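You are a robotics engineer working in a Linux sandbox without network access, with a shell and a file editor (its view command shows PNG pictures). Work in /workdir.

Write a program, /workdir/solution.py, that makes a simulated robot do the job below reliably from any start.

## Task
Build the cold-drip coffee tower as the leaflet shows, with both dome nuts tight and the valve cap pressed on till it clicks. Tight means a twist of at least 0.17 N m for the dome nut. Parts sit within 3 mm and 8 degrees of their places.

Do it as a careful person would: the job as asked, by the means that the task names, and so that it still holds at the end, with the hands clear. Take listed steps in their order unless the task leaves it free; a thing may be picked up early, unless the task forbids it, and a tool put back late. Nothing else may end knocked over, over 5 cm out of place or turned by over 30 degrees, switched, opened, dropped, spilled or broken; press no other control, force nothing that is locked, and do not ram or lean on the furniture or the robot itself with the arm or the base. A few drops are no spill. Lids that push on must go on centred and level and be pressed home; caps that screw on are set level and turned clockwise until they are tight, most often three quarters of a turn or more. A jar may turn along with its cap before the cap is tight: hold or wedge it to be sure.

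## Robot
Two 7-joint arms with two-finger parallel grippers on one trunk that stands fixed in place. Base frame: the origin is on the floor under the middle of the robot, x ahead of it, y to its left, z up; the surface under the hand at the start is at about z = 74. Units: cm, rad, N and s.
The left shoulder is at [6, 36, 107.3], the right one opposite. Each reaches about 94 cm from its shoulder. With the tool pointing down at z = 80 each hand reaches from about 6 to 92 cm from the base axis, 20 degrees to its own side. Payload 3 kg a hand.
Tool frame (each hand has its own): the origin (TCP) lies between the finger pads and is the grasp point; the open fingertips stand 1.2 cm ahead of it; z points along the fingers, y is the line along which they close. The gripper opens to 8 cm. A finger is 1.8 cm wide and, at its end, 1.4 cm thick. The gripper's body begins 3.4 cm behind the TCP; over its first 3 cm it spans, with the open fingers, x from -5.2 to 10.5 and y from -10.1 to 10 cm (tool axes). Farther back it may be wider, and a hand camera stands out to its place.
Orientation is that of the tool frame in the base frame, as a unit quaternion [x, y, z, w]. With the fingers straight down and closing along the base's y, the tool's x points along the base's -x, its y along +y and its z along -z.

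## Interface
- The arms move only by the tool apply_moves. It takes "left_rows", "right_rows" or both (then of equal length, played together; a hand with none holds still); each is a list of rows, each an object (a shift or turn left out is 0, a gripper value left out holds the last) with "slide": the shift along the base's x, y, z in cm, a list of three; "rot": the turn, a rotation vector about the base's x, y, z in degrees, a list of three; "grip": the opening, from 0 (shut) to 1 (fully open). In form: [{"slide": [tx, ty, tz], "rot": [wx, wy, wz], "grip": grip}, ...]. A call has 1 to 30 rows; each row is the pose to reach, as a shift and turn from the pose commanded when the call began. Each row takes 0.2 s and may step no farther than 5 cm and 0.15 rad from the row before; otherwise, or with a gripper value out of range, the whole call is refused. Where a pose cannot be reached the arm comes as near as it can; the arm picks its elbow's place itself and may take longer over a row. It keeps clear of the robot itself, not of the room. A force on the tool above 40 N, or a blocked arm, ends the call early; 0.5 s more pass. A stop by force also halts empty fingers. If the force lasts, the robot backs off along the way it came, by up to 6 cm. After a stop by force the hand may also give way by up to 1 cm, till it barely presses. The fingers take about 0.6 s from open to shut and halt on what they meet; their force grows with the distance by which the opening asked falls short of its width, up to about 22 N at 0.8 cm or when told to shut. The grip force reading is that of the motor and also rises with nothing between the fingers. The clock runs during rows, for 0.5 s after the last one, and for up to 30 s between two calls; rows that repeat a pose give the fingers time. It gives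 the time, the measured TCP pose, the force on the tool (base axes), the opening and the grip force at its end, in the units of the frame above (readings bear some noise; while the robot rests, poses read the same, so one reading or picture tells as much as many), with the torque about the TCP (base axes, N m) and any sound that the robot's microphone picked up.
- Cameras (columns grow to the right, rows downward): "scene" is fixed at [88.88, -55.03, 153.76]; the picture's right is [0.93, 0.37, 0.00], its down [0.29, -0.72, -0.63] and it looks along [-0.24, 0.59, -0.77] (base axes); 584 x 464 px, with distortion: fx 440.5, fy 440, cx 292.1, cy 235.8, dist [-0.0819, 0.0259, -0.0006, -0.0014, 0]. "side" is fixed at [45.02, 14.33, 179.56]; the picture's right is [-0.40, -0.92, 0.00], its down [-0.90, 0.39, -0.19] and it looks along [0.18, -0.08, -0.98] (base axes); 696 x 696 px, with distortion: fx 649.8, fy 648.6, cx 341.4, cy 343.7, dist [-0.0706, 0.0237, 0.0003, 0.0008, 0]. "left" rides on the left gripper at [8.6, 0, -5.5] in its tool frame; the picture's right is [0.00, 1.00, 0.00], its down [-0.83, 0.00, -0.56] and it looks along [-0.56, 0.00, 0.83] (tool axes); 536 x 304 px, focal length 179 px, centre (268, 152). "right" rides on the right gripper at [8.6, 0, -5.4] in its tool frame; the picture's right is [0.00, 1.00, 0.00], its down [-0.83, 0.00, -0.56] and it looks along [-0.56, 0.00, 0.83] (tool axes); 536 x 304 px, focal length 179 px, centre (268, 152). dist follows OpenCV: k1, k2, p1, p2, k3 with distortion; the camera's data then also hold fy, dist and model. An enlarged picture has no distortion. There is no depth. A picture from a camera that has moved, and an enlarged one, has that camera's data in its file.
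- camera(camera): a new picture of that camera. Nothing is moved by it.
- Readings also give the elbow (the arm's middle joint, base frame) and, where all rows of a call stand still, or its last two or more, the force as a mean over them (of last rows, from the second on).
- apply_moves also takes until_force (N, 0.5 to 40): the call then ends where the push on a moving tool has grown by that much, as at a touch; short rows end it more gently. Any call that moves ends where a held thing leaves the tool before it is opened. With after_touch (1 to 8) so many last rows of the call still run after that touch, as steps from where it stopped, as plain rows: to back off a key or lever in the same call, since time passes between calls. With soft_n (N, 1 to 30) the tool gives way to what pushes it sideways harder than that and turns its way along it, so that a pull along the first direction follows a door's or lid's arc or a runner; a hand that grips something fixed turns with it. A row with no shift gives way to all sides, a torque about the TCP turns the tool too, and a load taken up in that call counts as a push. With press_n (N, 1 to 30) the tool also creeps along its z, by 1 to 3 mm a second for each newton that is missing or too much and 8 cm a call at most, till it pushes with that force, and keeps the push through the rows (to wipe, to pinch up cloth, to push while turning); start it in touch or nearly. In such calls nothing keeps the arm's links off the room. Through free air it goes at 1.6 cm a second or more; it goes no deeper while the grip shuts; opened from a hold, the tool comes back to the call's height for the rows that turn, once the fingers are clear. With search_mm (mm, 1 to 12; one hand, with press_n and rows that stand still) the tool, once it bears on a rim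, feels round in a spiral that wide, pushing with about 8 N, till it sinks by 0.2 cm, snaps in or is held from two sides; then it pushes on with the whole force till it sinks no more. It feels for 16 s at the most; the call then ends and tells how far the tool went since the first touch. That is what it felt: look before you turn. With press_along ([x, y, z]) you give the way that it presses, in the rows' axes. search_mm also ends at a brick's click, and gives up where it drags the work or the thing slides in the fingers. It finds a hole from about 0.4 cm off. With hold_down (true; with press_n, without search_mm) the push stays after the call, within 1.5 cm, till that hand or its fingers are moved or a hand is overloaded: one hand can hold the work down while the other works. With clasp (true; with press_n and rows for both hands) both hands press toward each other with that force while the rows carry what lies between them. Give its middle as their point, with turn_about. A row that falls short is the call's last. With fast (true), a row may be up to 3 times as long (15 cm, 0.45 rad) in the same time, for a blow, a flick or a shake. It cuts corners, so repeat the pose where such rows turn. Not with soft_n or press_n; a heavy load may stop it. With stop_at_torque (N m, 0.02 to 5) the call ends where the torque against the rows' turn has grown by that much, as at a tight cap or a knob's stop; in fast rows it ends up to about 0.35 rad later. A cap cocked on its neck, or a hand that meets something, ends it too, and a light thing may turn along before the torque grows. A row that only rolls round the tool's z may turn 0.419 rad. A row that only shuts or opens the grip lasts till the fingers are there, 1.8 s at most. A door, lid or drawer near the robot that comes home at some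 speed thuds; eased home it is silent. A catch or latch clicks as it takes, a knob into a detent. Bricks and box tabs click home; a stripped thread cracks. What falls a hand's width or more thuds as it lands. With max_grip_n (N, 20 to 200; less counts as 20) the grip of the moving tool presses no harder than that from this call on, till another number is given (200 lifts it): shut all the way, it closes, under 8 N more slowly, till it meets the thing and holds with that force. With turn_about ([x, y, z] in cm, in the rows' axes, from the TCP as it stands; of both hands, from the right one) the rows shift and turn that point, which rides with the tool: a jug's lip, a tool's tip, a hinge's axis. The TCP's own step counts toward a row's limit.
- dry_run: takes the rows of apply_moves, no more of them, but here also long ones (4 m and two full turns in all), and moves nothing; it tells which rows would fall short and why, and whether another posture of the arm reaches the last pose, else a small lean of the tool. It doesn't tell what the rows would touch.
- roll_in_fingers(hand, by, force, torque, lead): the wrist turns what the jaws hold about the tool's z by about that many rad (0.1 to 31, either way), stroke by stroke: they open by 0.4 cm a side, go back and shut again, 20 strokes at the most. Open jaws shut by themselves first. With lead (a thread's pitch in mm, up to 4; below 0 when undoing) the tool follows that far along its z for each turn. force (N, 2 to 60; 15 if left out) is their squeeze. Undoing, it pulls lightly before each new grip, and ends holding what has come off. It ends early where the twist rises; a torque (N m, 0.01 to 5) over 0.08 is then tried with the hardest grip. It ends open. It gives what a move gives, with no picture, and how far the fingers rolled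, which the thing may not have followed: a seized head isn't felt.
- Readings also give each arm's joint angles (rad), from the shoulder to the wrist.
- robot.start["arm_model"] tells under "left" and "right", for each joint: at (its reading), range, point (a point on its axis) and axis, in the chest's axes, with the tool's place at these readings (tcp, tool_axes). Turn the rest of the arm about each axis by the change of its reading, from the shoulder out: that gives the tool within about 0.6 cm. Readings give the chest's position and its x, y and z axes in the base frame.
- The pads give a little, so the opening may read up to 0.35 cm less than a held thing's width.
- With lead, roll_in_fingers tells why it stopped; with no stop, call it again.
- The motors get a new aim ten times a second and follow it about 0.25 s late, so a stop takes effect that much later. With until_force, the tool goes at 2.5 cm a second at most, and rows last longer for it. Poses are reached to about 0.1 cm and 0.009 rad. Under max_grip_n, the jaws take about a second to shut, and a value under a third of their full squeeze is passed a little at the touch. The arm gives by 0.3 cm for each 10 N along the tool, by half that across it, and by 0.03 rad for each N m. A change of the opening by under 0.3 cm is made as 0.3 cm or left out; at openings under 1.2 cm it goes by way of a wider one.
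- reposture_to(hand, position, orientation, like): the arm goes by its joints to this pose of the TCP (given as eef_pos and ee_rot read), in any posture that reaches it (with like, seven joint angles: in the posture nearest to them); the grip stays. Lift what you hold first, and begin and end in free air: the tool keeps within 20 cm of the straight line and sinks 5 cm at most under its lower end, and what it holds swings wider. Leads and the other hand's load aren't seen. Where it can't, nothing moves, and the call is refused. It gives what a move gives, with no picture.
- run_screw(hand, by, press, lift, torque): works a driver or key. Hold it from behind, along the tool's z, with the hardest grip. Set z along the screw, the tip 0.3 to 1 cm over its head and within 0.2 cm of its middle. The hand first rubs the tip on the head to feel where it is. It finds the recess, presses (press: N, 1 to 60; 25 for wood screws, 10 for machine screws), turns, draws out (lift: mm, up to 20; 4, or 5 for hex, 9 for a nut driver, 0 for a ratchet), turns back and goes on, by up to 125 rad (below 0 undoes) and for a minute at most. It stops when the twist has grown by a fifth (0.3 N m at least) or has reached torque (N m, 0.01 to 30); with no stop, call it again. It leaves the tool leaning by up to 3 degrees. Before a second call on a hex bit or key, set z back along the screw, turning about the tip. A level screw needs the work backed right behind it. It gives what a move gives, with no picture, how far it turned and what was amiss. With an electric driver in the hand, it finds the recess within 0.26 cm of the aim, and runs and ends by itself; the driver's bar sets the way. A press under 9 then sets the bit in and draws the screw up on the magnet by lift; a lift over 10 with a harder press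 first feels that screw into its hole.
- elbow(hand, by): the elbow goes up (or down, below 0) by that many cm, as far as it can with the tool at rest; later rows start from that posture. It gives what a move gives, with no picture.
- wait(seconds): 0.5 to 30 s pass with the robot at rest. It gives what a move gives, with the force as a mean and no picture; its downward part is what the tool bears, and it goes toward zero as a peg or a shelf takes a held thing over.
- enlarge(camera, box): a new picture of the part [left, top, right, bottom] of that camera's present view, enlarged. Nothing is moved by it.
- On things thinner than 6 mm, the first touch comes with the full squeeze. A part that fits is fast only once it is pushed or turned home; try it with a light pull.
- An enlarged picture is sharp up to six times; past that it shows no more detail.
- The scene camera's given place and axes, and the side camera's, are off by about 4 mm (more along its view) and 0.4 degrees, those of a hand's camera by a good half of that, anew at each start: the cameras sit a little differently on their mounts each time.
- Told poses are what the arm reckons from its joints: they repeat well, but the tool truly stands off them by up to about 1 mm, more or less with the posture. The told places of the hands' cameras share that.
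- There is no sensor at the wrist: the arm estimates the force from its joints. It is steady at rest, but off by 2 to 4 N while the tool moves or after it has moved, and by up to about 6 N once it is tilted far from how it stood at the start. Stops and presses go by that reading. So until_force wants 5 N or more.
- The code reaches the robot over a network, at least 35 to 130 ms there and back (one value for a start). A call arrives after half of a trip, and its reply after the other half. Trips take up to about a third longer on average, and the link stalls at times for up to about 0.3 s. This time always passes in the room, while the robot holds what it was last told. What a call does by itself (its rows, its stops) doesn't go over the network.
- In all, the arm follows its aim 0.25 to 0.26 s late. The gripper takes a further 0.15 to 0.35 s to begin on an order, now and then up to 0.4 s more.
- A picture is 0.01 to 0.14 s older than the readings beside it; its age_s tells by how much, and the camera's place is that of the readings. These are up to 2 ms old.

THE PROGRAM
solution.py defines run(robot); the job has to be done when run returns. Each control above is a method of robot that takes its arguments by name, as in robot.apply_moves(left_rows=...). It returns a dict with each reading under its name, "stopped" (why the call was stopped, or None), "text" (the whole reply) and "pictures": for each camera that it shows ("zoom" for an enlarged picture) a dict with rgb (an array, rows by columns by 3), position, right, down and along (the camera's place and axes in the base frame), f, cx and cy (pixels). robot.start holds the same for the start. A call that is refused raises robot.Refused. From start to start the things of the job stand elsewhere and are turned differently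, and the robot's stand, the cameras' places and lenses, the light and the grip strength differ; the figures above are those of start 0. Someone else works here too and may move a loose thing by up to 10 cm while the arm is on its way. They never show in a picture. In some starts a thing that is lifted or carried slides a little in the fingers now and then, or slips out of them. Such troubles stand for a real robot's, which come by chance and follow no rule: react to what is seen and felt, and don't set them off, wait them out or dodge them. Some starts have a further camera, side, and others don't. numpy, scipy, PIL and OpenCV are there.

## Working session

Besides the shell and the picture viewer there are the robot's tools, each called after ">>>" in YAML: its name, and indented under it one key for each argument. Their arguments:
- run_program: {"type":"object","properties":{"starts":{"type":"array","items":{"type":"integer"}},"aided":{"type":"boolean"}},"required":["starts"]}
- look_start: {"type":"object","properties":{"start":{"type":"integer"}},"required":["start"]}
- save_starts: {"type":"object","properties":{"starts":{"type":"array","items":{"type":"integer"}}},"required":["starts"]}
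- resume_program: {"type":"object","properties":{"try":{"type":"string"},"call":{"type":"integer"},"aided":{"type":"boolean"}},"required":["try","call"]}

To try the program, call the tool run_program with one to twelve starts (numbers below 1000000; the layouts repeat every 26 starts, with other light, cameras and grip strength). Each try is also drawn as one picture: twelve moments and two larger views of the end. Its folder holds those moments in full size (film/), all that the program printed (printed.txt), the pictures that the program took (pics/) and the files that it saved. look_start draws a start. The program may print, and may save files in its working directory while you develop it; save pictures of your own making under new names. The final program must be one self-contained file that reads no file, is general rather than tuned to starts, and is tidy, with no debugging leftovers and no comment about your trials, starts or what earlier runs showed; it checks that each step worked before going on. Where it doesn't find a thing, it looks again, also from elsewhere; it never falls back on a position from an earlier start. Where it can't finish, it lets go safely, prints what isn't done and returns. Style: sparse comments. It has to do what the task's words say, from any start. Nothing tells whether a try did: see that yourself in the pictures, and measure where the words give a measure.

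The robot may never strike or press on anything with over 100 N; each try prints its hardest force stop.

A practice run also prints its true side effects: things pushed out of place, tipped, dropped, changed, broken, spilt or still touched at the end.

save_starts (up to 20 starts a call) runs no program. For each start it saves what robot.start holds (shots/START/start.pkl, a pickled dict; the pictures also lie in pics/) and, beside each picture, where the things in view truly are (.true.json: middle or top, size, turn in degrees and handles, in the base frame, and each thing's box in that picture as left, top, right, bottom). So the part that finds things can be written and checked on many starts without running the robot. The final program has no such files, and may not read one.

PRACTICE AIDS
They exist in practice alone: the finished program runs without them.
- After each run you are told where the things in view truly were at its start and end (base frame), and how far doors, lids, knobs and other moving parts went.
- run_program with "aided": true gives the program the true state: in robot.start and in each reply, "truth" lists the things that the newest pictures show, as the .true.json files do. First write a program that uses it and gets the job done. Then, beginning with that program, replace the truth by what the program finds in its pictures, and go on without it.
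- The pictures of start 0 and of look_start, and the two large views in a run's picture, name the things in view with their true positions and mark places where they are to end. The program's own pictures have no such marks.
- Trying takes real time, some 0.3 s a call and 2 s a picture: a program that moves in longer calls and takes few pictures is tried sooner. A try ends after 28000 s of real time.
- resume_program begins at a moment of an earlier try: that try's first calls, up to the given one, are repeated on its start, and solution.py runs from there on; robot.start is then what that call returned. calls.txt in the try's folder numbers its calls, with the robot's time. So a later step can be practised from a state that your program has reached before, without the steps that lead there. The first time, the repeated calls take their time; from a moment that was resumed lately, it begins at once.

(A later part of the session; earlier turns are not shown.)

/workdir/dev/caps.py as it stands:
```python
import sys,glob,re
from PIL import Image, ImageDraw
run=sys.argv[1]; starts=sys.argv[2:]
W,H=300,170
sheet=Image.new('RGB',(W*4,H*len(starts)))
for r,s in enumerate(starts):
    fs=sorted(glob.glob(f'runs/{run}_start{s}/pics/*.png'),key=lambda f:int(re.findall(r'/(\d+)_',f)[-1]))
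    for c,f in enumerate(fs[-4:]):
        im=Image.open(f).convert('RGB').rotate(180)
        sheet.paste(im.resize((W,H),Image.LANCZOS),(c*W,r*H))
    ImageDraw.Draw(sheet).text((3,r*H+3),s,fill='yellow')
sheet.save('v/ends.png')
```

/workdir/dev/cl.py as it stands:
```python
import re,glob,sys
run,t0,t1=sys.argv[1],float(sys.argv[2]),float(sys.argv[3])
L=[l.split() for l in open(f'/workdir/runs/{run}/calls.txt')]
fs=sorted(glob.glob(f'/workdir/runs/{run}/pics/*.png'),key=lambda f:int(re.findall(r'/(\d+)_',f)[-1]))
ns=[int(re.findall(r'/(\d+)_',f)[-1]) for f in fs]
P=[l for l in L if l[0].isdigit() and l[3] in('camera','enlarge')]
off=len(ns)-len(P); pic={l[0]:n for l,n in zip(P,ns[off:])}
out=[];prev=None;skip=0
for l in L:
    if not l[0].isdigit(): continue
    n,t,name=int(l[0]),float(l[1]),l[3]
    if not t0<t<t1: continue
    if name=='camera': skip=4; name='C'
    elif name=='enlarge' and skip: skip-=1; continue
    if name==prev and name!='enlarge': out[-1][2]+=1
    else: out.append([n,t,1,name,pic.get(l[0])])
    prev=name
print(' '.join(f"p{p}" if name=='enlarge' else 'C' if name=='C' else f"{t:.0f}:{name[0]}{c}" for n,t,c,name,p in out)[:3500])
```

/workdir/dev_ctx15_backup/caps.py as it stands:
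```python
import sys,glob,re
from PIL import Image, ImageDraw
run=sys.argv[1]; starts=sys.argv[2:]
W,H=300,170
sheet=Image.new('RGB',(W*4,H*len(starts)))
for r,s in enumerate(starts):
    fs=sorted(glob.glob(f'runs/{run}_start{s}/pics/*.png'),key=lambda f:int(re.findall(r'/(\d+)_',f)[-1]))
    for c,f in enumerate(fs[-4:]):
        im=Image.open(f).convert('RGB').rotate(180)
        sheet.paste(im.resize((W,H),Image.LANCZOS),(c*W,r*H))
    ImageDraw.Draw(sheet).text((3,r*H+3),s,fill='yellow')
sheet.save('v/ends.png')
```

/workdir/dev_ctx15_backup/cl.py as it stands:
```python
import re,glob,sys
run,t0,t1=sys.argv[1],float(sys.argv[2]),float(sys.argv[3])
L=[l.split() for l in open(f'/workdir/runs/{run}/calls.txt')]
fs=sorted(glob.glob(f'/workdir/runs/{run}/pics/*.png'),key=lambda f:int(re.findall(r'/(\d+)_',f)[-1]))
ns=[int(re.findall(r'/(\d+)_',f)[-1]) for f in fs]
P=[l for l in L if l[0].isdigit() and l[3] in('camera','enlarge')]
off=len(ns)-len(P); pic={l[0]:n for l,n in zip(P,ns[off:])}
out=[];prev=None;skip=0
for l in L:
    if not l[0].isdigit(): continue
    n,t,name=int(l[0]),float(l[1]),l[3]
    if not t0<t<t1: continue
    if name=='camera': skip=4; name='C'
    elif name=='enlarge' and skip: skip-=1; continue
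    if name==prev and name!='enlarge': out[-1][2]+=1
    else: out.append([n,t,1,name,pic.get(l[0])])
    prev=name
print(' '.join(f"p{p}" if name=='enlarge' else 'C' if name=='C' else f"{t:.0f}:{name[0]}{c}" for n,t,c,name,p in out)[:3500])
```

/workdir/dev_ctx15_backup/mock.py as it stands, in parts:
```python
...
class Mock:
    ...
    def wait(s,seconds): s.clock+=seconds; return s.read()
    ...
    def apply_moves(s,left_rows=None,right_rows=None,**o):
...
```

```bash
cd /workdir; export OMP_NUM_THREADS=1 OPENBLAS_NUM_THREADS=1; grep -E "Not done|felt to go" runs/043_start*/printed.txt runs/042_start28[56]/printed.txt | grep -v 287 | head; python3 dev/caps.py 042 278 279 280 281 282 285 286 | tail -8; cp v/ends.png v/ends42.png; python3 dev/nutend.py 042 278 279 280 281 282 285 286 | cut -c1-200 | tail -16; cp v/nuts.png v/nuts42.png; python3 dev/caps.py 043 288 289 290 291 292 293 294 | tail -8; python3 dev/nutend.py 043 288 289 290 291 292 293 294 | cut -c1-200 | tail -16; python3 dev/cl.py 043_start287 600 1000 | cut -c1-1800
```

```text
278 1145s n98: 1.1 0.8 1.1 1.0 1.1 0.8 1.1 1.1 1.0 0.9 1.2 1.1 1.2 0.9 1.4 3.1 0.9 1.4 1.1 2.2 3.6
    1436s n86: 0.8 1.1 1.2 1.1 0.9 1.0 1.2 1.1 1.0 1.1 1.3 1.1 0.9 1.2 3.1 1.2 1.3 1.2 1.9 2.2 7.5
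279 785s n86: 1.2 0.8 1.0 0.9 1.2 0.7 1.2 0.9 1.2 0.8 1.3 0.9 1.2 0.8 1.1 3.2 1.2 1.4 1.1 2.0 3.4
    1062s n107: 0.8 1.2 1.4 1.1 1.2 1.0 0.9 1.0 0.7 1.2 1.6 1.2 1.1 1.2 3.2 1.2 1.4 1.1 1.8 1.5 6.8
280 607s n106: 1.1 1.0 1.2 0.9 1.1 0.8 1.2 1.5 1.1 1.4 1.2 0.9 1.2 0.8 1.1 3.2 1.2 1.4 1.1 2.0 3.8
    909s n130: 1.2 0.7 1.2 1.0 1.2 0.7 1.2 1.0 1.2 0.7 1.2 1.0 1.2 0.7 1.2 3.2 0.9 1.4 1.0 2.0 6.6
281 766s n99: 1.2 1.5 1.6 1.1 1.2 1.1 1.0 1.2 0.7 1.1 1.0 1.2 0.7 1.1 3.2 1.1 1.4 0.9 1.9 1.6 6.9
    1277s n102: 1.1 1.0 1.1 1.1 1.1 1.0 1.3 1.3 1.1 1.2 1.1 0.9 1.1 0.7 1.2 3.1 1.2 1.3 1.2 1.9 3.8
282 621s n118: 1.1 1.0 1.3 1.3 1.0 1.3 1.2 1.2 1.2 1.0 1.2 1.4 1.0 1.2 1.2 3.2 1.0 1.4 1.2 2.0 3.2
    950s n106: 1.0 1.1 1.2 2.0 1.2 1.4 1.2 1.0 1.0 0.8 1.0 0.9 1.2 0.8 1.2 3.3 1.1 1.4 1.3 2.0 3.0
285 599s n90: 1.0 0.8 1.2 1.0 1.2 0.8 1.2 1.0 1.0 0.8 1.2 1.0 1.0 0.8 1.5 3.2 1.2 1.4 1.2 1.8 3.7
    892s n107: 1.2 1.0 2.1 1.2 1.7 1.2 0.9 1.2 0.8 1.2 0.9 1.2 0.9 1.1 3.2 1.2 1.4 1.2 2.0 2.1 6.2
286 857s n142: 1.2 0.8 1.1 1.6 1.2 1.2 1.1 1.6 1.2 1.2 1.2 1.5 1.0 1.0 1.2 3.9 1.9 1.4 1.2 2.0 3.4
    1220s n122: 1.0 0.8 1.2 0.9 1.0 0.8 1.1 1.0 1.2 0.8 1.1 1.1 1.1 0.8 1.2 3.2 1.2 1.4 1.1 1.8 3.2
288 643s n94: 1.2 0.8 1.3 0.9 1.2 0.8 1.2 1.0 1.2 0.8 1.2 1.0 1.2 0.8 1.4 3.2 1.3 1.3 1.1 1.8 3.6
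    918s n90: 1.2 1.4 1.2 0.9 1.2 0.8 1.4 0.9 1.0 0.8 1.4 0.9 1.2 0.9 1.2 3.2 1.2 1.4 1.2 2.0 3.8
289 738s n94: 1.2 1.5 1.2 1.2 1.1 1.0 1.1 1.7 1.2 1.1 1.2 1.1 1.2 0.9 1.1 3.2 1.0 1.3 1.1 2.0 3.2
    1022s n91: 0.7 1.2 0.9 1.1 0.8 1.1 1.6 1.0 1.3 1.2 0.8 1.0 0.7 1.2 3.1 1.0 1.3 1.2 1.7 1.6 6.6
290 687s n81: 1.2 1.2 0.9 1.2 0.8 1.2 0.8 1.0 0.8 1.0 0.9 1.2 0.8 1.2 3.2 1.1 1.4 1.2 1.8 1.5 3.0
    1095s n138: 1.0 0.8 1.1 1.0 1.0 0.8 1.2 1.0 1.1 0.8 1.2 1.1 1.0 1.0 1.1 3.2 1.2 1.4 1.2 1.8 2.8
291 715s n130: 1.3 1.0 1.2 1.6 1.3 1.5 1.4 1.2 1.3 1.0 1.2 1.3 1.2 1.0 1.3 3.2 1.3 1.4 1.2 1.9 3.0
    1052s n118: 1.2 1.2 1.3 0.9 1.3 0.8 1.4 1.0 1.2 0.9 1.0 0.9 1.1 0.8 1.2 3.3 1.0 1.4 1.3 2.0 3.1
292 712s n167: 0.8 1.2 1.0 1.0 0.8 1.1 1.0 1.2 0.7 1.4 1.2 0.9 1.0 1.2 3.2 1.1 1.4 1.0 2.0 2.3 5.9
    1085s n134: 1.0 1.9 1.1 1.4 1.2 1.2 1.2 0.9 1.2 0.7 1.4 0.9 1.0 0.8 1.1 3.2 1.0 1.4 1.1 1.8 3.1
293 699s n98: 1.2 0.7 1.2 1.6 1.0 1.6 1.1 0.9 1.1 0.8 1.2 1.8 1.2 1.3 1.2 3.1 1.2 1.4 1.1 2.0 3.4
    992s n95: 1.1 1.2 0.9 1.1 0.8 1.1 0.9 1.0 0.8 1.2 1.4 1.2 1.1 1.2 3.1 1.2 1.6 1.1 2.0 1.6 6.6
294 846s n94: 1.0 1.0 1.2 1.3 1.2 1.2 1.2 1.4 1.2 1.2 1.2 1.5 1.2 1.2 1.2 3.2 1.2 1.4 1.6 2.0 4.1
    1146s n249: 2.3 1.2 1.0 1.2 3.2 1.4 2.6 1.2 2.8 1.2 1.6 1.2 3.2 1.3 1.3 1.2 1.8 2.7 2.6 2.4 2.4
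616:a2 C 624:a1 C 626:a1 C 630:a1 C 635:a2 638:r1 639:a1 640:r1 675:a1 p549 p550 676:a9 p560 p561 691:a2 p564 p565 p566 694:a1 p568 p569 696:a4 p574 p575 701:a2 p578 p579 708:a1 p581 p582 713:a1 p585 p586 715:a2 720:r1 722:a2 C 729:a1 C 732:a1 C 735:a1 C 740:a2 743:r1 744:a1 746:r1 777:a2 C 784:a1 C 788:a1 C 791:a1 C 797:a2 800:r1 801:a1 802:r1 834:a2 C 841:a1 C 844:a1 C 848:a1 C 852:a2 856:r1 857:a1 858:r1 p742 p744 893:a2 C 901:a1 C 904:a1 C 907:a1 C 912:a2 915:r1 916:a1 917:r1 947:a2 C 955:a1 C 958:a1 C 961:a1 C 966:a2 969:r1 970:a1 972:r1
```

View /workdir/v/ends.png

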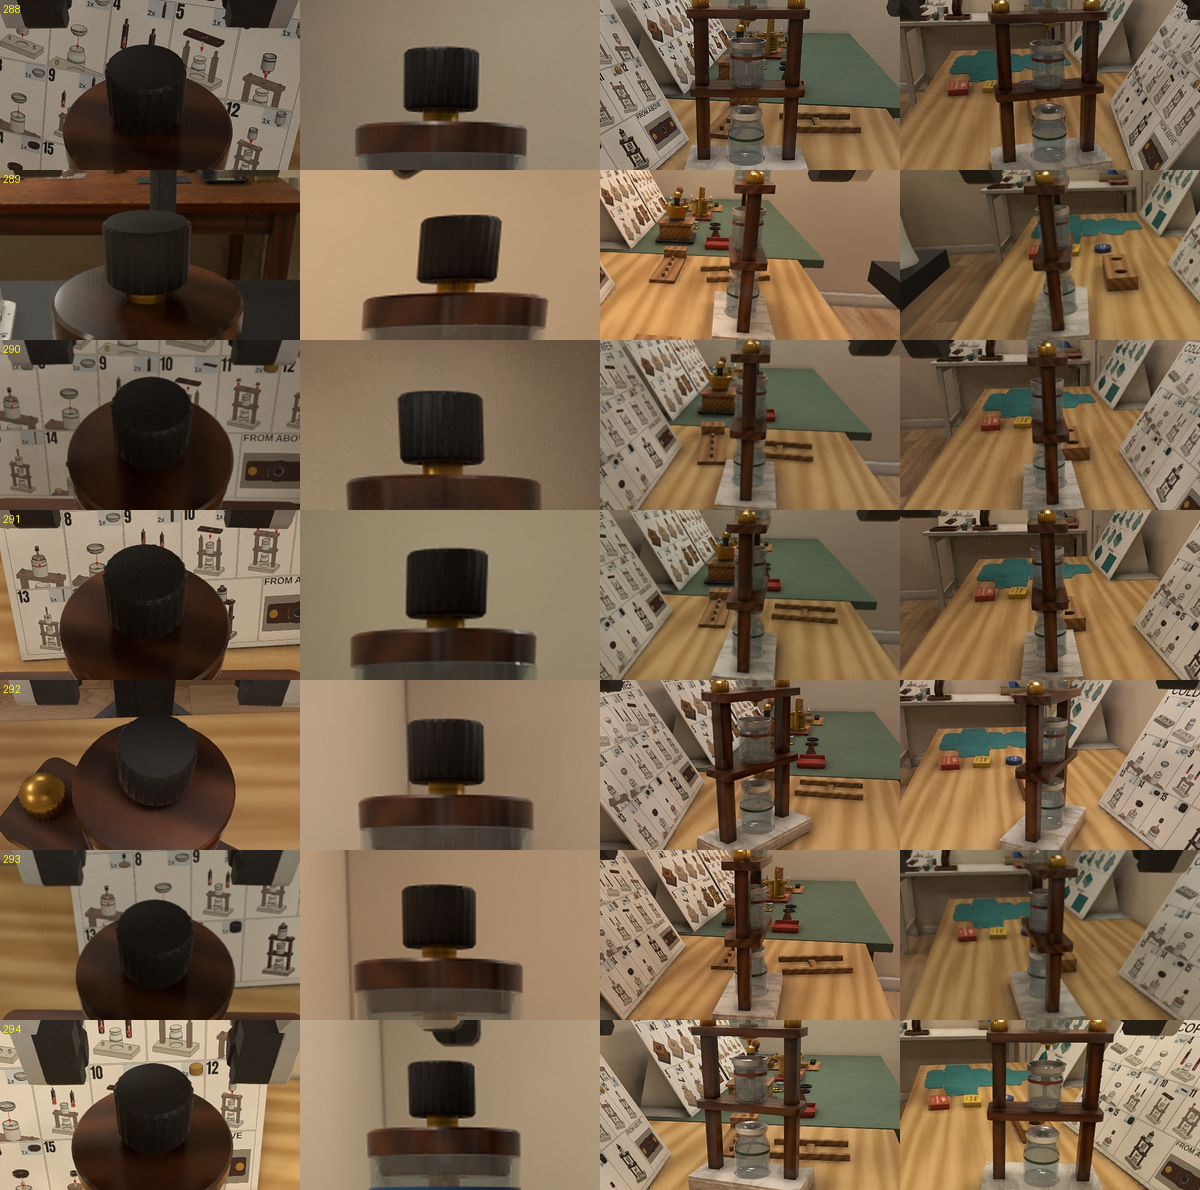

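View /workdir/v/nuts.png

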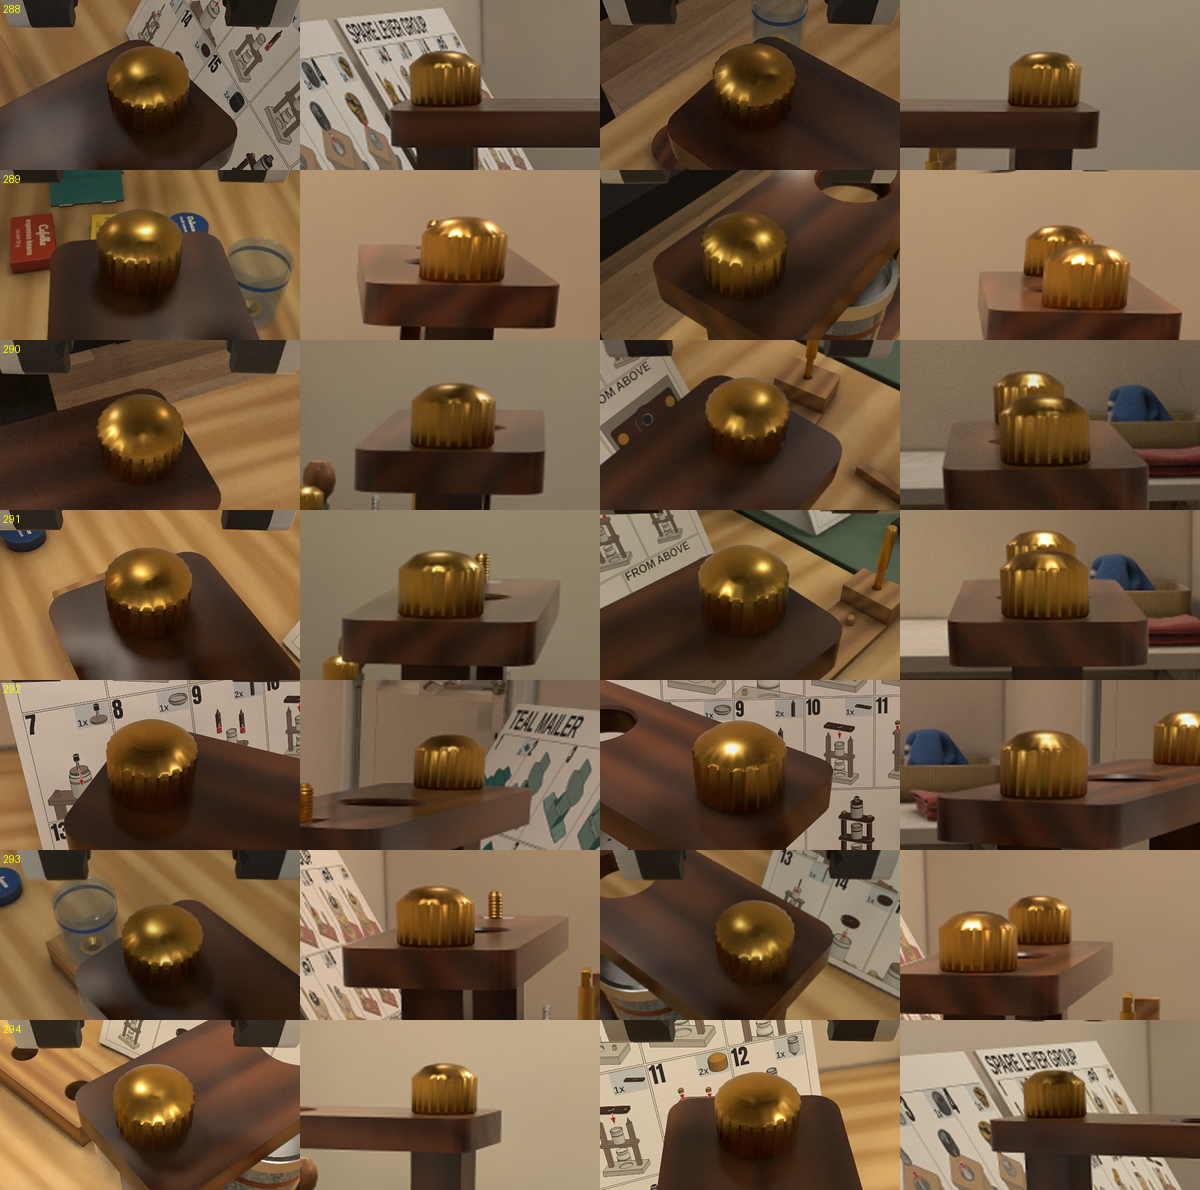

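View /workdir/v/ends42.png

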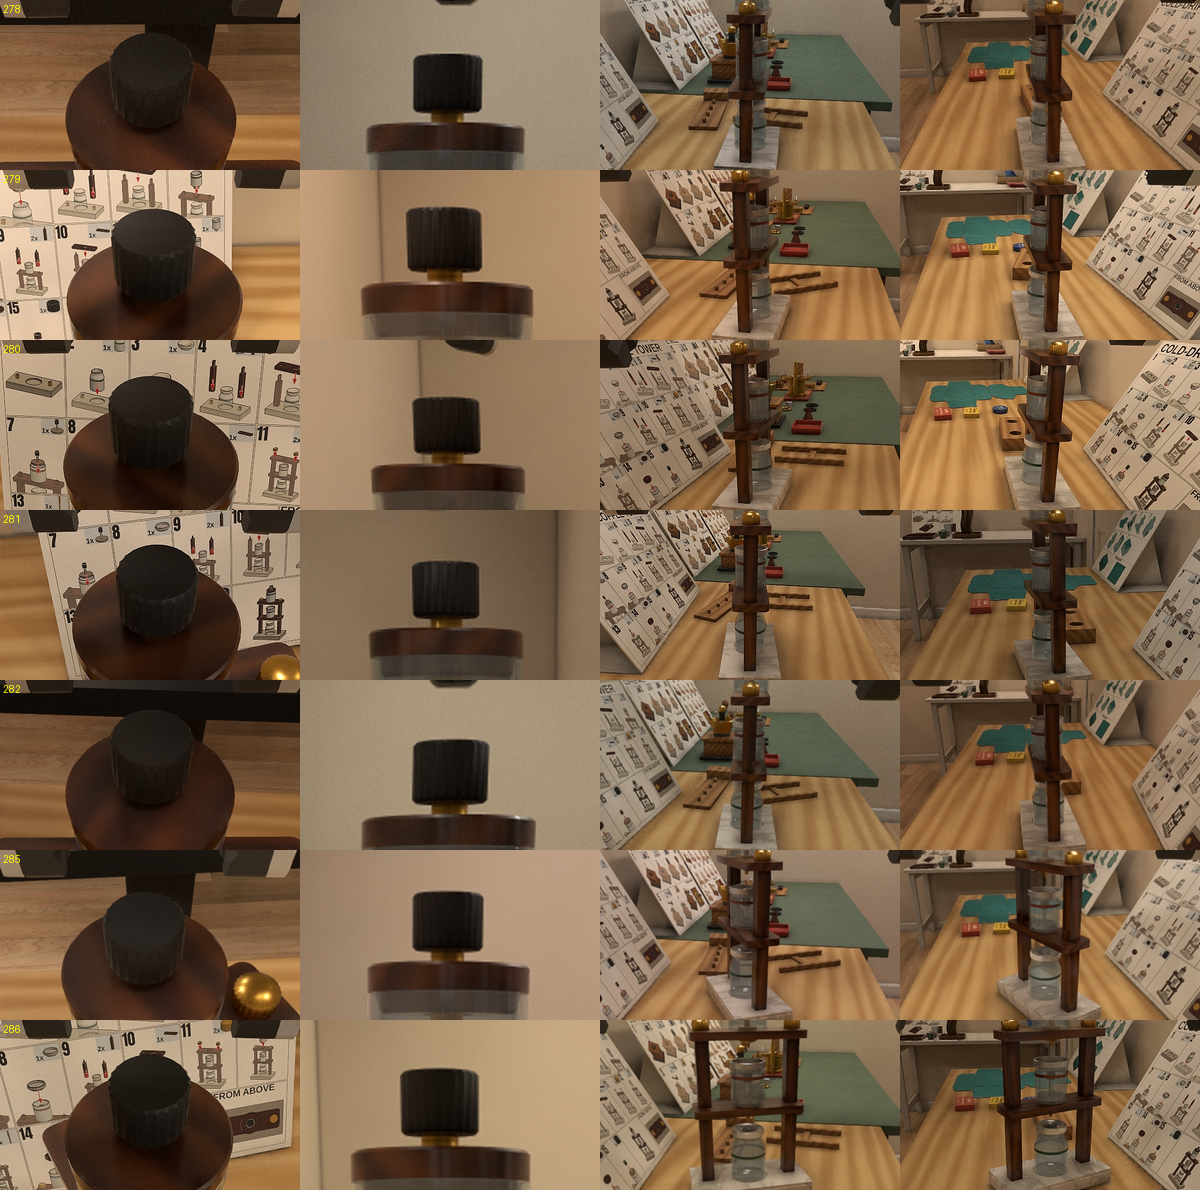

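View /workdir/v/nuts42.png

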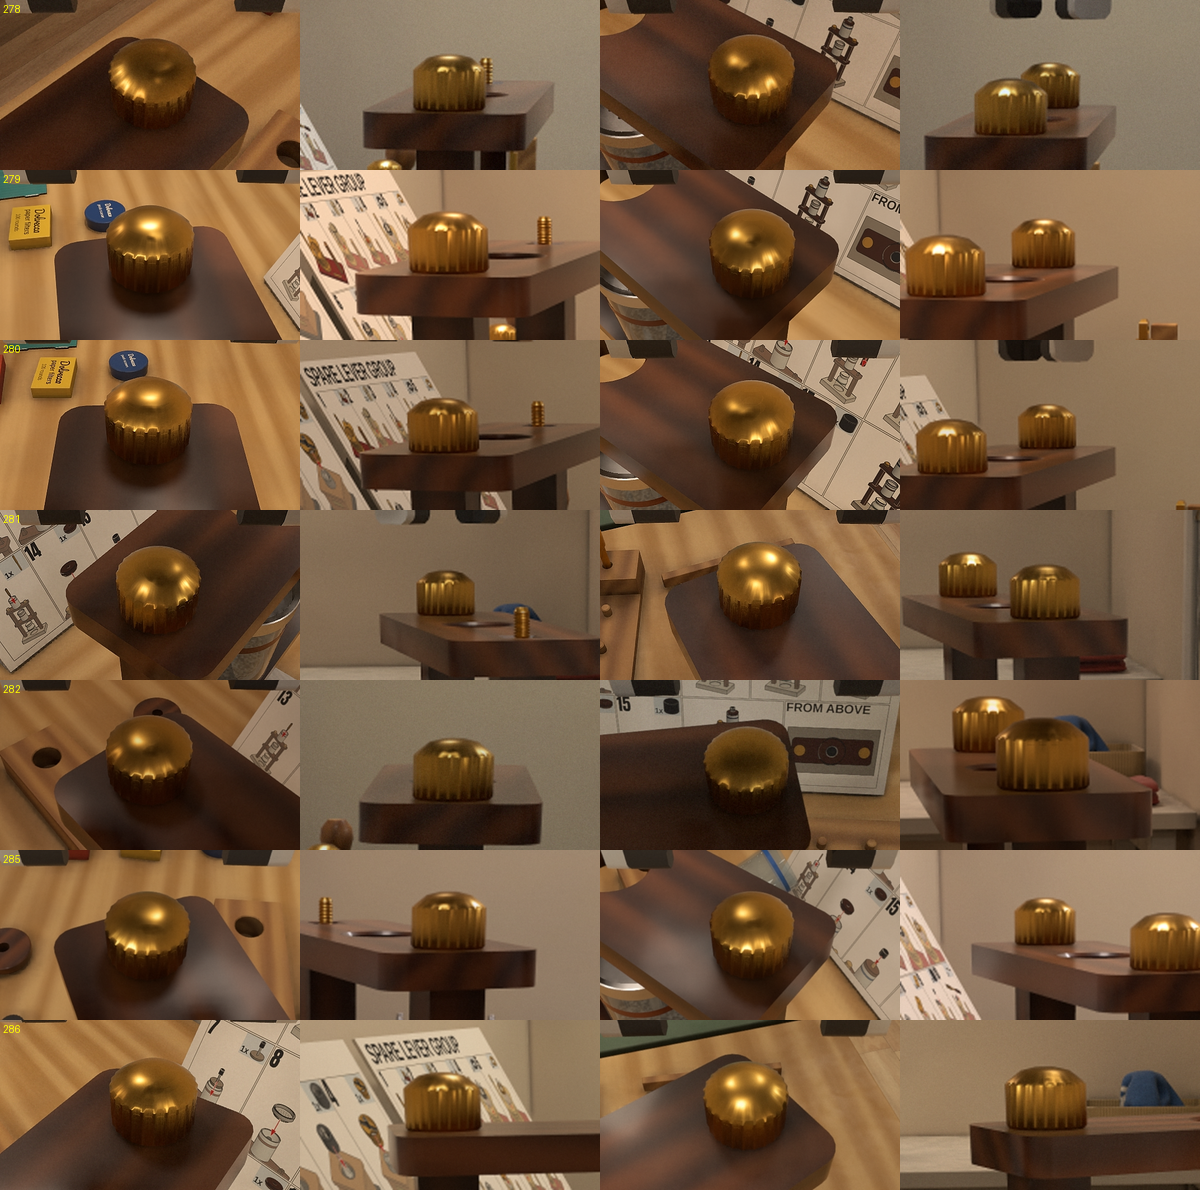

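```bash
cd /workdir; grep -n "def screw_on\|def tighten\|def stroke\|def wind" dev/p9*.py; awk '/def (tighten|screw)/,/def press/' dev/p9*.py | head -120; awk '$2>1140 && $2<1520' runs/043_start294/calls.txt | awk 'NR>1{printf "%.1f%s ", $2-p, (n=="apply_moves"?"":substr(n,1,1))} {p=$2;n=$4}' | cut -c1-2000
```

```text
406:    def tighten(self, hand, end, post_held):
519:    def screw_on(self, step, part, way, goal):
    def tighten(self, hand, end, post_held):
        """Turns the nut down in strokes, till one after the other is stopped at once by its twist, or the fingers
        have slipped on it for turns. A post that is not held would turn along: then the strokes are short, and
        press on it."""
        rig, start, (nut, hold) = self.rig, self.rig.tool(hand), self.held[hand]
        axis, lowest = (start @ inverse(hold))[:3, 3], min((end @ hold)[2, 3] - start[2, 3], 0)
        span, press = (170, {}) if post_held else (75, {'press_n': 11, 'press_along': [0, 0, -1]})
        forth = min(self.free_turn(hand, shifted(start, lowest * Z), axis, -1), span)
        back = min(self.free_turn(hand, shifted(start, lowest * Z), axis, 1), span - forth)
        if back + forth < 45:
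            raise Trouble('there is no room to turn the nut')
        nut.T, nut.worth, at, firm = end, 0, 0.0, 0
        self.wound = earlier = min(self.wound, THREAD + 450)
        self.loose.append(self.held.pop(hand)[0])

        def sweep(to, opening=None, step=7.0, **options):
            turns = np.r_[[at] * 3 * ('press_n' in options), np.linspace(at, to, int(abs(to - at) / step) + 2)[1:]]
            sunk = np.maximum(-0.05 - (self.wound - earlier + (opening is None) * (at - turns)) / 3600, lowest)
            path = np.array([shifted(turned(start, spin(Z, turn), axis), z * Z) for turn, z in zip(turns, sunk)])
            stopped = rig.play({hand: path}, opening, **options)
            return stopped, to + np.degrees(difference(path[-1], rig.tool(hand))[1][2])

        while self.wound < THREAD + 900 and firm < (4 if self.wound > THREAD else 10):
            stopped, reached = sweep(8 - forth, stop_at_torque=TIGHT, **press)
            firm = firm + 1 if stopped and at - reached < 40 else 0
            self.wound, at = self.wound + max(at - reached, 5), reached
            rig.jaws(hand, 3.7)
            at = sweep(back, 3.7)[1]
            if not 2.25 < rig.jaws(hand, 0) < 2.7:
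                raise Trouble('the nut is not in the fingers')
        sweep(back - 37, step=3.0)
        self.withdraw(hand, 3.7, retreat(nut))

    def clicked(self, part):
        return part.kind == 'cap' and 'snap' in self.rig.sounds and self.at_seat(part)

    def has_caught(self, part):
        """Whether a part would take others along if it were lifted off its seat again."""
        return self.clicked(part) or part.kind == 'nut' and self.at_seat(part, 0.95)

    def press_cap(self, hand, end):
    def screw_on(self, step, part, way, goal):
        hand, helper, own = way.hand, other(way.hand), self.parents(step)[0]
        post, hold = goal.steady[hand, way.number]
        if is_on_stud(part, goal.part):
            self.steady(helper, post, hold)
            self.grasp(part, way)
            end = self.seat_of(step, way.end)
        elif len(self.tried) < 2 and self.leaves_room(helper, post.T @ hold, part, way):
            self.steady(helper, post, hold)
            self.pick(part, way)
            end = self.insert(hand, step, way.end)
        else:
            self.pick(part, way)
            self.travel(hand, self.rig.arms[hand].home)
            self.steady(helper, post, hold)
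            end = self.insert(hand, step, way.end)
        self.tighten(hand, end, post is own)
        self.withdraw(helper, 3.6)
        self.park(helper)
        return end

    def set_on(self, step, part, way):
        rig, hand = self.rig, way.hand
        if self.clicked(part):
            return self.seat_of(step, way.end)
        if part.kind == 'shelf':
            self.travel(hand, shifted(way.end, (GRIPS['shelf'].depth + HOVER) * Z) @ way.hold)
            self.track_base(hand)
            self.track(self.parents(step), rig.watch(hand, np.vstack([post.skin() for post in self.parents(step)])))
        self.pick(part, way)
        end = self.insert(hand, step, way.end)
        if part.kind == 'cap':
            self.press_cap(hand, end)
        self.release(hand)
        return end

    def do_step(self, step):
        part, ways, goal = self.plan(step, self.tower, self.loose)
        if self.has_settled(part):
            return self.verify(self.near_hand(), part, self.place_of(step).T)
        for _ in range(3):
            if price(ways) <= AWKWARD:
                break
            if not self.stage(part, goal, price(ways)) and (ways or not self.make_room(part, goal.part)):
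                break
            part, ways, goal = self.plan(step, self.tower, self.loose)
        if not ways:
            part.worth = np.inf
            raise Trouble(f'no way is found to bring the {part.kind} to its place')
        way = self.choose(ways)
        end = self.screw_on(step, part, way, goal) if part.kind == 'nut' else self.set_on(step, part, way)
        self.verify(way.hand, part, end)

    def let_go(self):
        """Puts back what is held and takes both hands out of the way."""
        rig = self.rig
        for hand, (part, hold) in list(self.held.items()):
            part.T = rig.tool(hand) @ inverse(hold)
            if rig.width(hand) < 0.3 or rig.has_dropped(hand):
                self.missing.append(self.held.pop(hand)[0])
            elif self.has_caught(part):
                self.release(hand)
            elif self.at_seat(part, GRIPS[part.kind].depth + 1):
                rise = STEPS[len(self.tower) - 1][2] + TABLE + GRIPS[part.kind].depth + HOVER - part.T[2, 3]
                rig.move(hand, shifted(rig.tool(hand), rise * Z), step=1.2)
        for hand in [hand for hand in HANDS if hand not in self.held and not rig.parked(hand)]:
            with suppress(Trouble):
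                self.withdraw(hand, rig.width(hand) + 1.2)
            with suppress(Trouble):
                self.park(hand)
        for hand in sorted(HANDS, key=lambda hand: hand in self.held):
            if hand in self.held:
                self.put_down(hand, self.held[hand][0].origin)
            self.park(hand)

    def carry_on(self, failures):
        if self.tower:
            self.let_go()
            place = self.place_of(len(self.tower) - 1)
1.6 1.8 0.1 1.1e 0.2 0.9e 0.8 0.8 2.1 3.0 1.9 2.6 1.0 3.7 1.6 2.6 1.2 3.2 2.1 2.5 1.3 3.7 1.2 2.6 1.2 3.2 1.6 2.6 1.0 1.8 1.2 1.0 1.2 3.3 1.6 2.7 1.3 2.7 1.0 1.9 1.2 1.8 1.2 1.0 1.2 3.2 1.5 2.6 1.2 4.0 2.0 2.7 1.2 3.3 2.0 2.7 1.2 1.6 1.0 0.8 1.3 3.5 1.2 2.6 1.2 3.3 1.6 2.6 1.2 3.2 1.6 2.6 1.4 3.6 1.0 2.0 1.2 3.3 1.6 2.6 1.2 3.2 1.8 2.7 1.2 3.2 1.8 2.7 1.2 3.4 2.1 2.6 1.2 3.4 1.2 2.6 1.2 2.2 1.2 1.0 1.3 3.2 1.4 2.6 1.2 3.2 1.2 2.2 1.2 3.6 1.6 2.6 1.2 3.8 1.2 1.6 1.2 3.2 1.6 2.7 1.2 3.6 1.6 2.6 1.2 3.2 1.6 2.7 1.1 1.7 1.0 0.8 1.4 2.0 1.0 1.2 1.2 3.3 1.6 2.7 1.1 3.7 1.0 2.6 1.3 3.2 1.6 2.6 1.4 2.3 1.0 1.6 1.2 3.6 1.6 2.7 1.4 3.6 2.1 2.7 1.2 3.4 1.6 2.7 1.2 3.2 1.2 2.6 1.2 3.3 1.9 2.6 1.2 3.8 1.6 2.6 1.2 3.7 1.0 2.6 1.2 1.1 1.2 0.8 1.4 2.3 1.2 1.0 1.0 3.2 1.6 2.6 1.2 
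```

```bash
cd /workdir; python3 dev/cl.py 043_start287 520 640 | cut -c1-900; tail -3 runs/043_start294/printed.txt
```

```text
521:a1 523:r1 524:a1 525:r1 561:a1 p479 p480 563:a2 570:r1 575:a1 p485 582:a1 p487 586:a1 p489 588:a4 596:r1 616:a2 C 624:a1 C 626:a1 C 630:a1 C 635:a2 638:r1 639:a1
Trouble: stopped in row 5 (right hand): the held thing left the tool; the commanded pose is now the measured one
Trouble: stopped in row 6 (right hand): the held thing left the tool; the commanded pose is now the measured one
```

```bash
cd /workdir; grep -n "TIGHT\b\|^THREAD\|THREAD =\|THREAD," dev/p*.py | head -5; awk '$2>1500 && $2<1640' runs/043_start294/calls.txt | awk 'NR>1{printf "%s:%.1f%s ", q, $2-p, (n=="apply_moves"?"":substr(n,1,1))} {p=$2;n=$4;q=$1}' | cut -c1-1500; echo; head -3 runs/043_start294/calls.txt; awk '/def play/,/def move\(/' dev/p7*.py | head -50; awk '/def jaws/,/return/' dev/p7*.py | head -20; ls dev/*probe* dev/*twist* 2>/dev/null
```

```text
dev/p9_build.py:6:TIGHT = 0.19
dev/p9_build.py:7:THREAD = 6.1 * 360
dev/p9_build.py:429:            stopped, reached = sweep(8 - forth, stop_at_torque=TIGHT, **press)
958:1.2 959:0.8 960:1.4 961:2.3 962:1.2 963:1.0 964:1.0 965:3.2 966:1.6 967:2.6 968:1.2 969:3.6 970:1.9 971:2.6 972:1.2 973:3.6 974:1.4 975:2.6 976:1.4 977:2.9 978:1.2 979:2.2 980:1.1 981:3.2 982:1.7 983:2.6 984:1.0 985:1.9 986:1.2 987:1.2 988:1.1 989:3.3 990:1.6 991:2.6 992:1.2 993:3.2 994:2.0 995:2.6 996:1.2 997:2.0 998:1.1 999:1.2 1000:1.2 1001:3.2 1002:1.7 1003:2.6 1004:1.2 1005:3.2 1006:2.0 1007:2.6 1008:1.2 1009:2.3 1010:1.2 1011:1.0 1012:1.2 1013:3.2 1014:1.4 1015:2.6 1016:1.2 1017:2.8 1018:1.2 1019:1.6 1020:1.2 1021:3.2 1022:1.3 1023:1.3 1024:1.2 1025:1.8 1026:2.7 1027:2.6 1028:2.4 1029:2.4 1030:0.2 1031:0.1e 

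1 0.1 s camera
2 0.2 s camera
3 1.6 s apply_moves
    def play(self, paths, opening=None, **options):
        """Leads each hand along its poses. Tells whether a touch or twist that was asked for ended it."""
        grip = {} if opening is None else {'grip': min(opening / 8, 1.0)}
        for first in range(0, max(map(len, paths.values())), 30):
            rows = {hand + '_rows': [
                {'slide': shift.tolist(), 'rot': np.degrees(turn).tolist(), **grip}
                for shift, turn in zip(*difference(self.tool(hand), path[first:first + 30]))]
                for hand, path in paths.items()}
            stopped = self.call('apply_moves', **rows, **options)['stopped']
            if stopped and options and 'asked' in stopped:
                return True
            if stopped:
                raise Trouble(stopped)
        return False

    def move(self, hand, T, opening=None, step=4.5):
    def jaws(self, hand, opening):
        self.call('apply_moves', **{hand + '_rows': [{'grip': min(opening / 8, 1.0)}]})
        return self.width(hand)
dev/x_twist.py
```

```bash
cd /workdir; head -30 dev/x_twist.py | cut -c1-160; cmp solution.py dev/final_D.py && cat > solution.py <<'E'
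import numpy as np
def run(robot):
    r = robot.start
    hand = max(('left', 'right'), key=lambda h: r[h + '_eef_pos'][2])
    for h in ('left', 'right'):
        print(h, r[h + '_eef_pos'], r[h + '_ee_rot'], r[h + '_gripper_width'], r[h + '_finger_force'])
    def show(tag, r):
        q = r[hand + '_ee_rot']
        x, y, z, w = q
        yaw = np.degrees(np.arctan2(2 * (x * y - z * w), 1 - 2 * (x * x + z * z)))
        print(tag, '%.1f' % yaw, np.round(r[hand + '_torque'], 3), np.round(r[hand + '_wrist_force'], 1), r[hand + '_gripper_width'], (r['stopped'] or '')[:60])
    def go(turn, **o):
        return robot.apply_moves(**{hand + '_rows': [{'rot': [0, 0, turn]}] * 3}, **o)
    def jaws(g):
        return robot.apply_moves(**{hand + '_rows': [{'grip': g}]})
    show('start', robot.wait(seconds=1))
    jaws(3.7 / 8)
    for k in range(4): show('free-', go(-2))
    for k in range(4): show('free+', go(2))
    jaws(0)
    show('shut', robot.wait(seconds=1))
    press = {'press_n': 11, 'press_along': [0, 0, -1]}
    for k in range(12): show('tighten', go(-2, **press))
    for k in range(14): show('loosen', go(2, **press))
    jaws(3.7 / 8)
    show('open', robot.wait(seconds=1))
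E
```

```text
@_wrap(Rig, 'play')
def _(old, self, paths, opening=None, **o):
    r = old(self, paths, opening, **o); f = _sys._getframe(2); h = next(iter(paths))
    while f and f.f_code.co_name != 'tighten': f = f.f_back
    if f and opening is None and not f.f_locals['post_held']:
        t = self.now['text']; T = self.call('camera', camera='scene').get('truth') or []
        _log('  JAWS tot %.0f' % f.f_locals['total'], r, 'z', self.now[h + '_eef_pos'][2], 'F', self.now[h + '_wrist_force'], 'Tz', self.now[h + '_torque'][2], 
    return r
```

>>> resume_program:
  try: "043_start294"
  call: 1025
  aided: false

```text
start 294: the program ran to its end; ended at 1677 s after 40 calls; force stops 0; side effects: none; picture: runs/044_start294/film.png
truly, at the start (base frame, cm): tower base middle [75.2, -10.1, 76.1], turned -11.0 degrees; lower post middle [82.5, -24.7, 81.8], turned -86.0 degrees; upper post middle [83.1, -33.9, 81.1], turned -86.0 degrees; tower shelf middle [54.0, -39.2, 74.6], turned 89.0 degrees; lower post middle [82.8, -29.3, 81.8], turned -86.0 degrees; upper post middle [83.4, -38.5, 81.1], turned -86.0 degrees; tower shelf middle [71.3, -28.8, 76.0], turned -88.0 degrees; coffee flask middle [62.6, 12.9, 77.9], turned 86.0 degrees; flask funnel middle [66.2, 4.9, 74.8], turned 166.0 degrees; brew glass middle [92.9, 27.7, 78.2], turned 1.0 degrees; water tank middle [78.5, 4.2, 78.8], turned -95.0 degrees; filter disc middle [57.3, -0.3, 76.2], turned -12.0 degrees; drip sieve middle [69.2, 24.7, 74.7], turned -155.0 degrees; valve needle middle [83.7, -43.2, 79.8], turned -86.0 degrees; tank lid middle [53.3, 11.8, 74.8], turned 120.0 degrees; dome nut middle [67.8, -40.1, 74.9], turned 178.0 degrees
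truly, at the end (base frame, cm): tower base middle [75.2, -10.1, 76.1], turned -11.0 degrees; lower post middle [81.9, -11.4, 83.6], turned -101.0 degrees; upper post middle [81.9, -11.4, 95.1], turned -101.0 degrees; tower shelf middle [75.3, -10.1, 99.6], turned 169.0 degrees; lower post middle [68.5, -8.8, 83.7], turned -11.0 degrees; upper post middle [68.6, -8.8, 95.1], turned -10.0 degrees; tower shelf middle [75.2, -10.1, 88.4], turned -11.0 degrees; coffee flask middle [75.1, -10.1, 80.2], turned 60.0 degrees; flask funnel middle [75.2, -10.1, 84.1], turned 154.0 degrees; brew glass middle [75.2, -10.2, 90.6], turned -10.0 degrees; water tank middle [78.5, 4.2, 78.8], turned -95.0 degrees; filter disc middle [75.2, -10.2, 91.8], turned -26.0 degrees; drip sieve middle [75.2, -10.2, 95.0], turned 178.0 degrees; valve needle middle [83.7, -43.2, 79.8], turned -86.0 degrees; tank lid middle [53.3, 11.8, 74.8], turned 120.0 degrees; dome nut middle [68.6, -8.8, 101.1], turned -161.0 degrees
left [68.48, -8.79, 92.39] [0.449, -0.546, 0.449, 0.546] 3.57 0.0
right [81.35, -11.18, 105.17] [0.111, 0.99, -0.007, 0.09] 3.65 0.1
start 12.8 [ 0.02  0.03 -0.04] [-0.5  0.5 -3.3] 3.65 
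free- 14.5 [0.05 0.24 0.  ] [ 0.5  0.9 -2.7] 3.65 
free- 16.5 [-0.07  0.2   0.07] [ 0.5  0.8 -1.2] 3.65 
free- 18.8 [-0.22  0.2  -0.07] [ 0.   0.9 -1.5] 3.65 
free- 20.7 [-0.03  0.1  -0.01] [ 0.   0.4 -1.6] 3.65 
free+ 18.8 [0.15 0.28 0.07] [ 0.6 -0.6 -1.2] 3.65 
free+ 17.1 [0.12 0.22 0.08] [-0.1 -0.6 -1.1] 3.65 
free+ 14.6 [ 0.06  0.16 -0.06] [ 0.4 -0.2 -1.4] 3.65 
free+ 12.8 [ 0.02  0.03 -0.1 ] [ 0.2  0.6 -1.2] 3.65 
shut 12.8 [ 0.04  0.05 -0.1 ] [ 0.2  0.5 -1.3] 0.0 
tighten 14.6 [-0.13  0.22 -0.03] [-0.3  1.8 -1.5] 0.0 
tighten 16.5 [-0.04  0.11  0.07] [-3.1  0.6 10.2] 0.0 
tighten 18.9 [ 0.16  0.08 -0.02] [-3.1  0.4 10.9] 0.0 
tighten 20.3 [ 0.07  0.11 -0.04] [-2.8  1.5 11.4] 0.0 
tighten 22.7 [0.21 0.05 0.06] [-0.4  0.9 11. ] 0.0 
tighten 24.6 [-0.03  0.03 -0.01] [-1.   1.5 10.1] 0.0 
tighten 26.9 [-0.08  0.04  0.06] [ 0.2  2.1 11.4] 0.0 
tighten 28.7 [-0.08  0.17  0.03] [ 0.5  1.1 12.2] 0.0 
tighten 30.6 [0.04 0.16 0.01] [0.7 1.9 9.9] 0.0 
tighten 32.7 [0.04 0.27 0.02] [ 0.6  2.  10.4] 0.0 
tighten 34.8 [ 0.    0.22 -0.04] [ 0.3  1.7 10.9] 0.0 
tighten 36.6 [ 0.    0.16 -0.18] [-0.5  1.4 11.3] 0.0 
loosen 34.9 [ 0.05  0.19 -0.02] [-0.9  0.9 11. ] 0.0 
loosen 32.8 [ 0.25  0.31 -0.08] [-3.3 -0.2 11.3] 0.0 
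loosen 31.1 [ 0.35  0.16 -0.04] [-2.7 -0.2 10.7] 0.0 
loosen 28.7 [ 0.24 -0.03 -0.1 ] [-3.4 -0.4 10.1] 0.0 
loosen 26.9 [ 0.24 -0.04 -0.07] [-4.1  0.1 11.2] 0.0 
loosen 24.8 [ 0.24 -0.08  0.02] [-5.1  0.1 10.7] 0.0 
loosen 23.0 [ 0.29 -0.2   0.01] [-5.8 -0.1 10.6] 0.0 
loosen 21.0 [ 0.23 -0.18  0.17] [-5.2  0.  11.6] 0.0 
loosen 18.8 [ 0.1  -0.18  0.02] [-4.4  0.  10.6] 0.0 
loosen 16.7 [0.01 0.03 0.02] [-3.3  0.2 10.9] 0.0 
loosen 14.6 [0.03 0.11 0.01] [-2.3 -0.4  9.6] 0.0 
loosen 12.6 [0.04 0.07 0.01] [-2.2  0.2 10.6] 0.0 
loosen 10.8 [0.05 0.04 0.04] [-1.9  0.3 10.9] 0.0 
loosen 8.9 [ 0.   -0.06  0.19] [-1.7 -0.3 11.8] 0.0 
open 9.0 [0.1  0.   0.12] [-0.5 -1.2 -0.5] 3.69
```

```bash
cd /workdir; cp solution.py dev/x_probe.py; cp dev/final_D.py solution.py
```

```text
(no output)
```

```bash
cd /workdir; grep -n "'nut': Grip" dev/p2*.py; cat > solution.py <<'E'
import numpy as np
from scipy.spatial.transform import Rotation
def run(robot):
    r = robot.start
    hand = 'right'
    def show(tag, rs):
        t = np.array([r[hand + '_torque'][2] for r in rs])
        print(tag, 'mean %.3f' % t.mean(), t.round(2).tolist(), 'F', rs[-1][hand + '_wrist_force'], 'w', rs[-1][hand + '_gripper_width'], rs[-1][hand + '_eef_pos'], [r['stopped'][:30] for r in rs if r['stopped']])
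    def go(turn, **o):
        return robot.apply_moves(**{hand + '_rows': [{'rot': [0, 0, turn]}] * 3}, **o)
    def jaws(g):
        return robot.apply_moves(**{hand + '_rows': [{'grip': g}]})
    robot.apply_moves(left_rows=[{'grip': 0}])
    z = Rotation.from_quat(r['right_ee_rot']).as_matrix()[:, 2]
    d = z * (101.85 - r['right_eef_pos'][2]) / z[2]
    robot.apply_moves(right_rows=[{'slide': (d * k / 4).tolist(), 'grip': 0.5} for k in (1, 2, 3, 4, 4, 4)])
    show('free-', [go(-2) for k in range(14)])
    show('free+', [go(2) for k in range(14)])
    jaws(0)
    press = {'press_n': 11, 'press_along': [0, 0, -1]}
    show('press', [go(0, **press) for k in range(2)])
    show('tighten', [go(-2, **press) for k in range(14)])
    show('loosen', [go(2, **press) for k in range(14)])
    jaws(0.5)
    show('open', [robot.wait(seconds=1)])
E
```

```text
72:    'nut': Grip(2.5, (1.62, 1.78), 1.0, 1.2, stops=(0.3, 0.92)), 'tank': Grip(5.8, (8.0, 8.8, 3.8), 2.6),
```

>>> resume_program:
  try: "043_start294"
  call: 1025
  aided: false

```text
start 294: the program ran to its end; ended at 1706 s after 63 calls; force stops 0; side effects: dt high1 is still touched; picture: runs/045_start294/film.png
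truly, at the start (base frame, cm): tower base middle [75.2, -10.1, 76.1], turned -11.0 degrees; lower post middle [82.5, -24.7, 81.8], turned -86.0 degrees; upper post middle [83.1, -33.9, 81.1], turned -86.0 degrees; tower shelf middle [54.0, -39.2, 74.6], turned 89.0 degrees; lower post middle [82.8, -29.3, 81.8], turned -86.0 degrees; upper post middle [83.4, -38.5, 81.1], turned -86.0 degrees; tower shelf middle [71.3, -28.8, 76.0], turned -88.0 degrees; coffee flask middle [62.6, 12.9, 77.9], turned 86.0 degrees; flask funnel middle [66.2, 4.9, 74.8], turned 166.0 degrees; brew glass middle [92.9, 27.7, 78.2], turned 1.0 degrees; water tank middle [78.5, 4.2, 78.8], turned -95.0 degrees; filter disc middle [57.3, -0.3, 76.2], turned -12.0 degrees; drip sieve middle [69.2, 24.7, 74.7], turned -155.0 degrees; valve needle middle [83.7, -43.2, 79.8], turned -86.0 degrees; tank lid middle [53.3, 11.8, 74.8], turned 120.0 degrees; dome nut middle [67.8, -40.1, 74.9], turned 178.0 degrees
truly, at the end (base frame, cm): tower base middle [75.2, -10.1, 76.1], turned -11.0 degrees; lower post middle [81.8, -11.4, 83.7], turned -101.0 degrees; upper post middle [81.8, -11.3, 95.1], turned -101.0 degrees; tower shelf middle [75.2, -10.0, 99.6], turned 169.0 degrees; lower post middle [68.5, -8.8, 83.6], turned -11.0 degrees; upper post middle [68.5, -8.7, 95.1], turned -11.0 degrees; tower shelf middle [75.1, -10.0, 88.4], turned -11.0 degrees; coffee flask middle [75.1, -10.1, 80.2], turned 60.0 degrees; flask funnel middle [75.2, -10.1, 84.1], turned 154.0 degrees; brew glass middle [75.1, -10.1, 90.6], turned -10.0 degrees; water tank middle [78.5, 4.2, 78.8], turned -95.0 degrees; filter disc middle [75.1, -10.1, 91.7], turned -26.0 degrees; drip sieve middle [75.1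, -10.1, 94.9], turned 178.0 degrees; valve needle middle [83.7, -43.2, 79.8], turned -86.0 degrees; tank lid middle [53.3, 11.8, 74.8], turned 120.0 degrees; dome nut middle [68.5, -8.7, 101.1], turned -162.0 degrees
free- mean -0.123 [-0.15, -0.21, -0.16, -0.17, -0.13, -0.07, -0.06, 0.02, -0.14, -0.15, -0.18, -0.11, -0.14, -0.07] F [-2.2, 0.4, -1.9] w 3.95 [81.96, -11.33, 101.83] []
free+ mean -0.063 [0.01, 0.02, 0.01, -0.08, -0.1, -0.06, -0.05, -0.1, 0.02, -0.15, -0.05, -0.15, -0.13, -0.07] F [-2.2, 1.1, -1.9] w 3.95 [81.96, -11.26, 101.85] []
press mean -0.025 [0.0, -0.05] F [-2.6, -0.3, 10.3] w 2.47 [81.95, -11.32, 101.57] []
tighten mean 0.122 [0.04, 0.01, 0.03, 0.05, 0.09, 0.01, 0.01, 0.08, 0.2, 0.31, 0.32, 0.15, 0.26, 0.15] F [1.2, -3.4, 11.7] w 2.47 [81.99, -11.46, 101.57] []
loosen mean -0.230 [-0.06, -0.06, -0.08, -0.09, -0.08, -0.23, -0.41, -0.32, -0.26, -0.33, -0.29, -0.34, -0.37, -0.3] F [-6.9, 1.1, 11.0] w 2.47 [81.71, -11.16, 101.57] []
open mean -0.050 [-0.05] F [-0.8, 0.6, 0.2] w 3.95 [81.64, -11.17, 101.57] []
```

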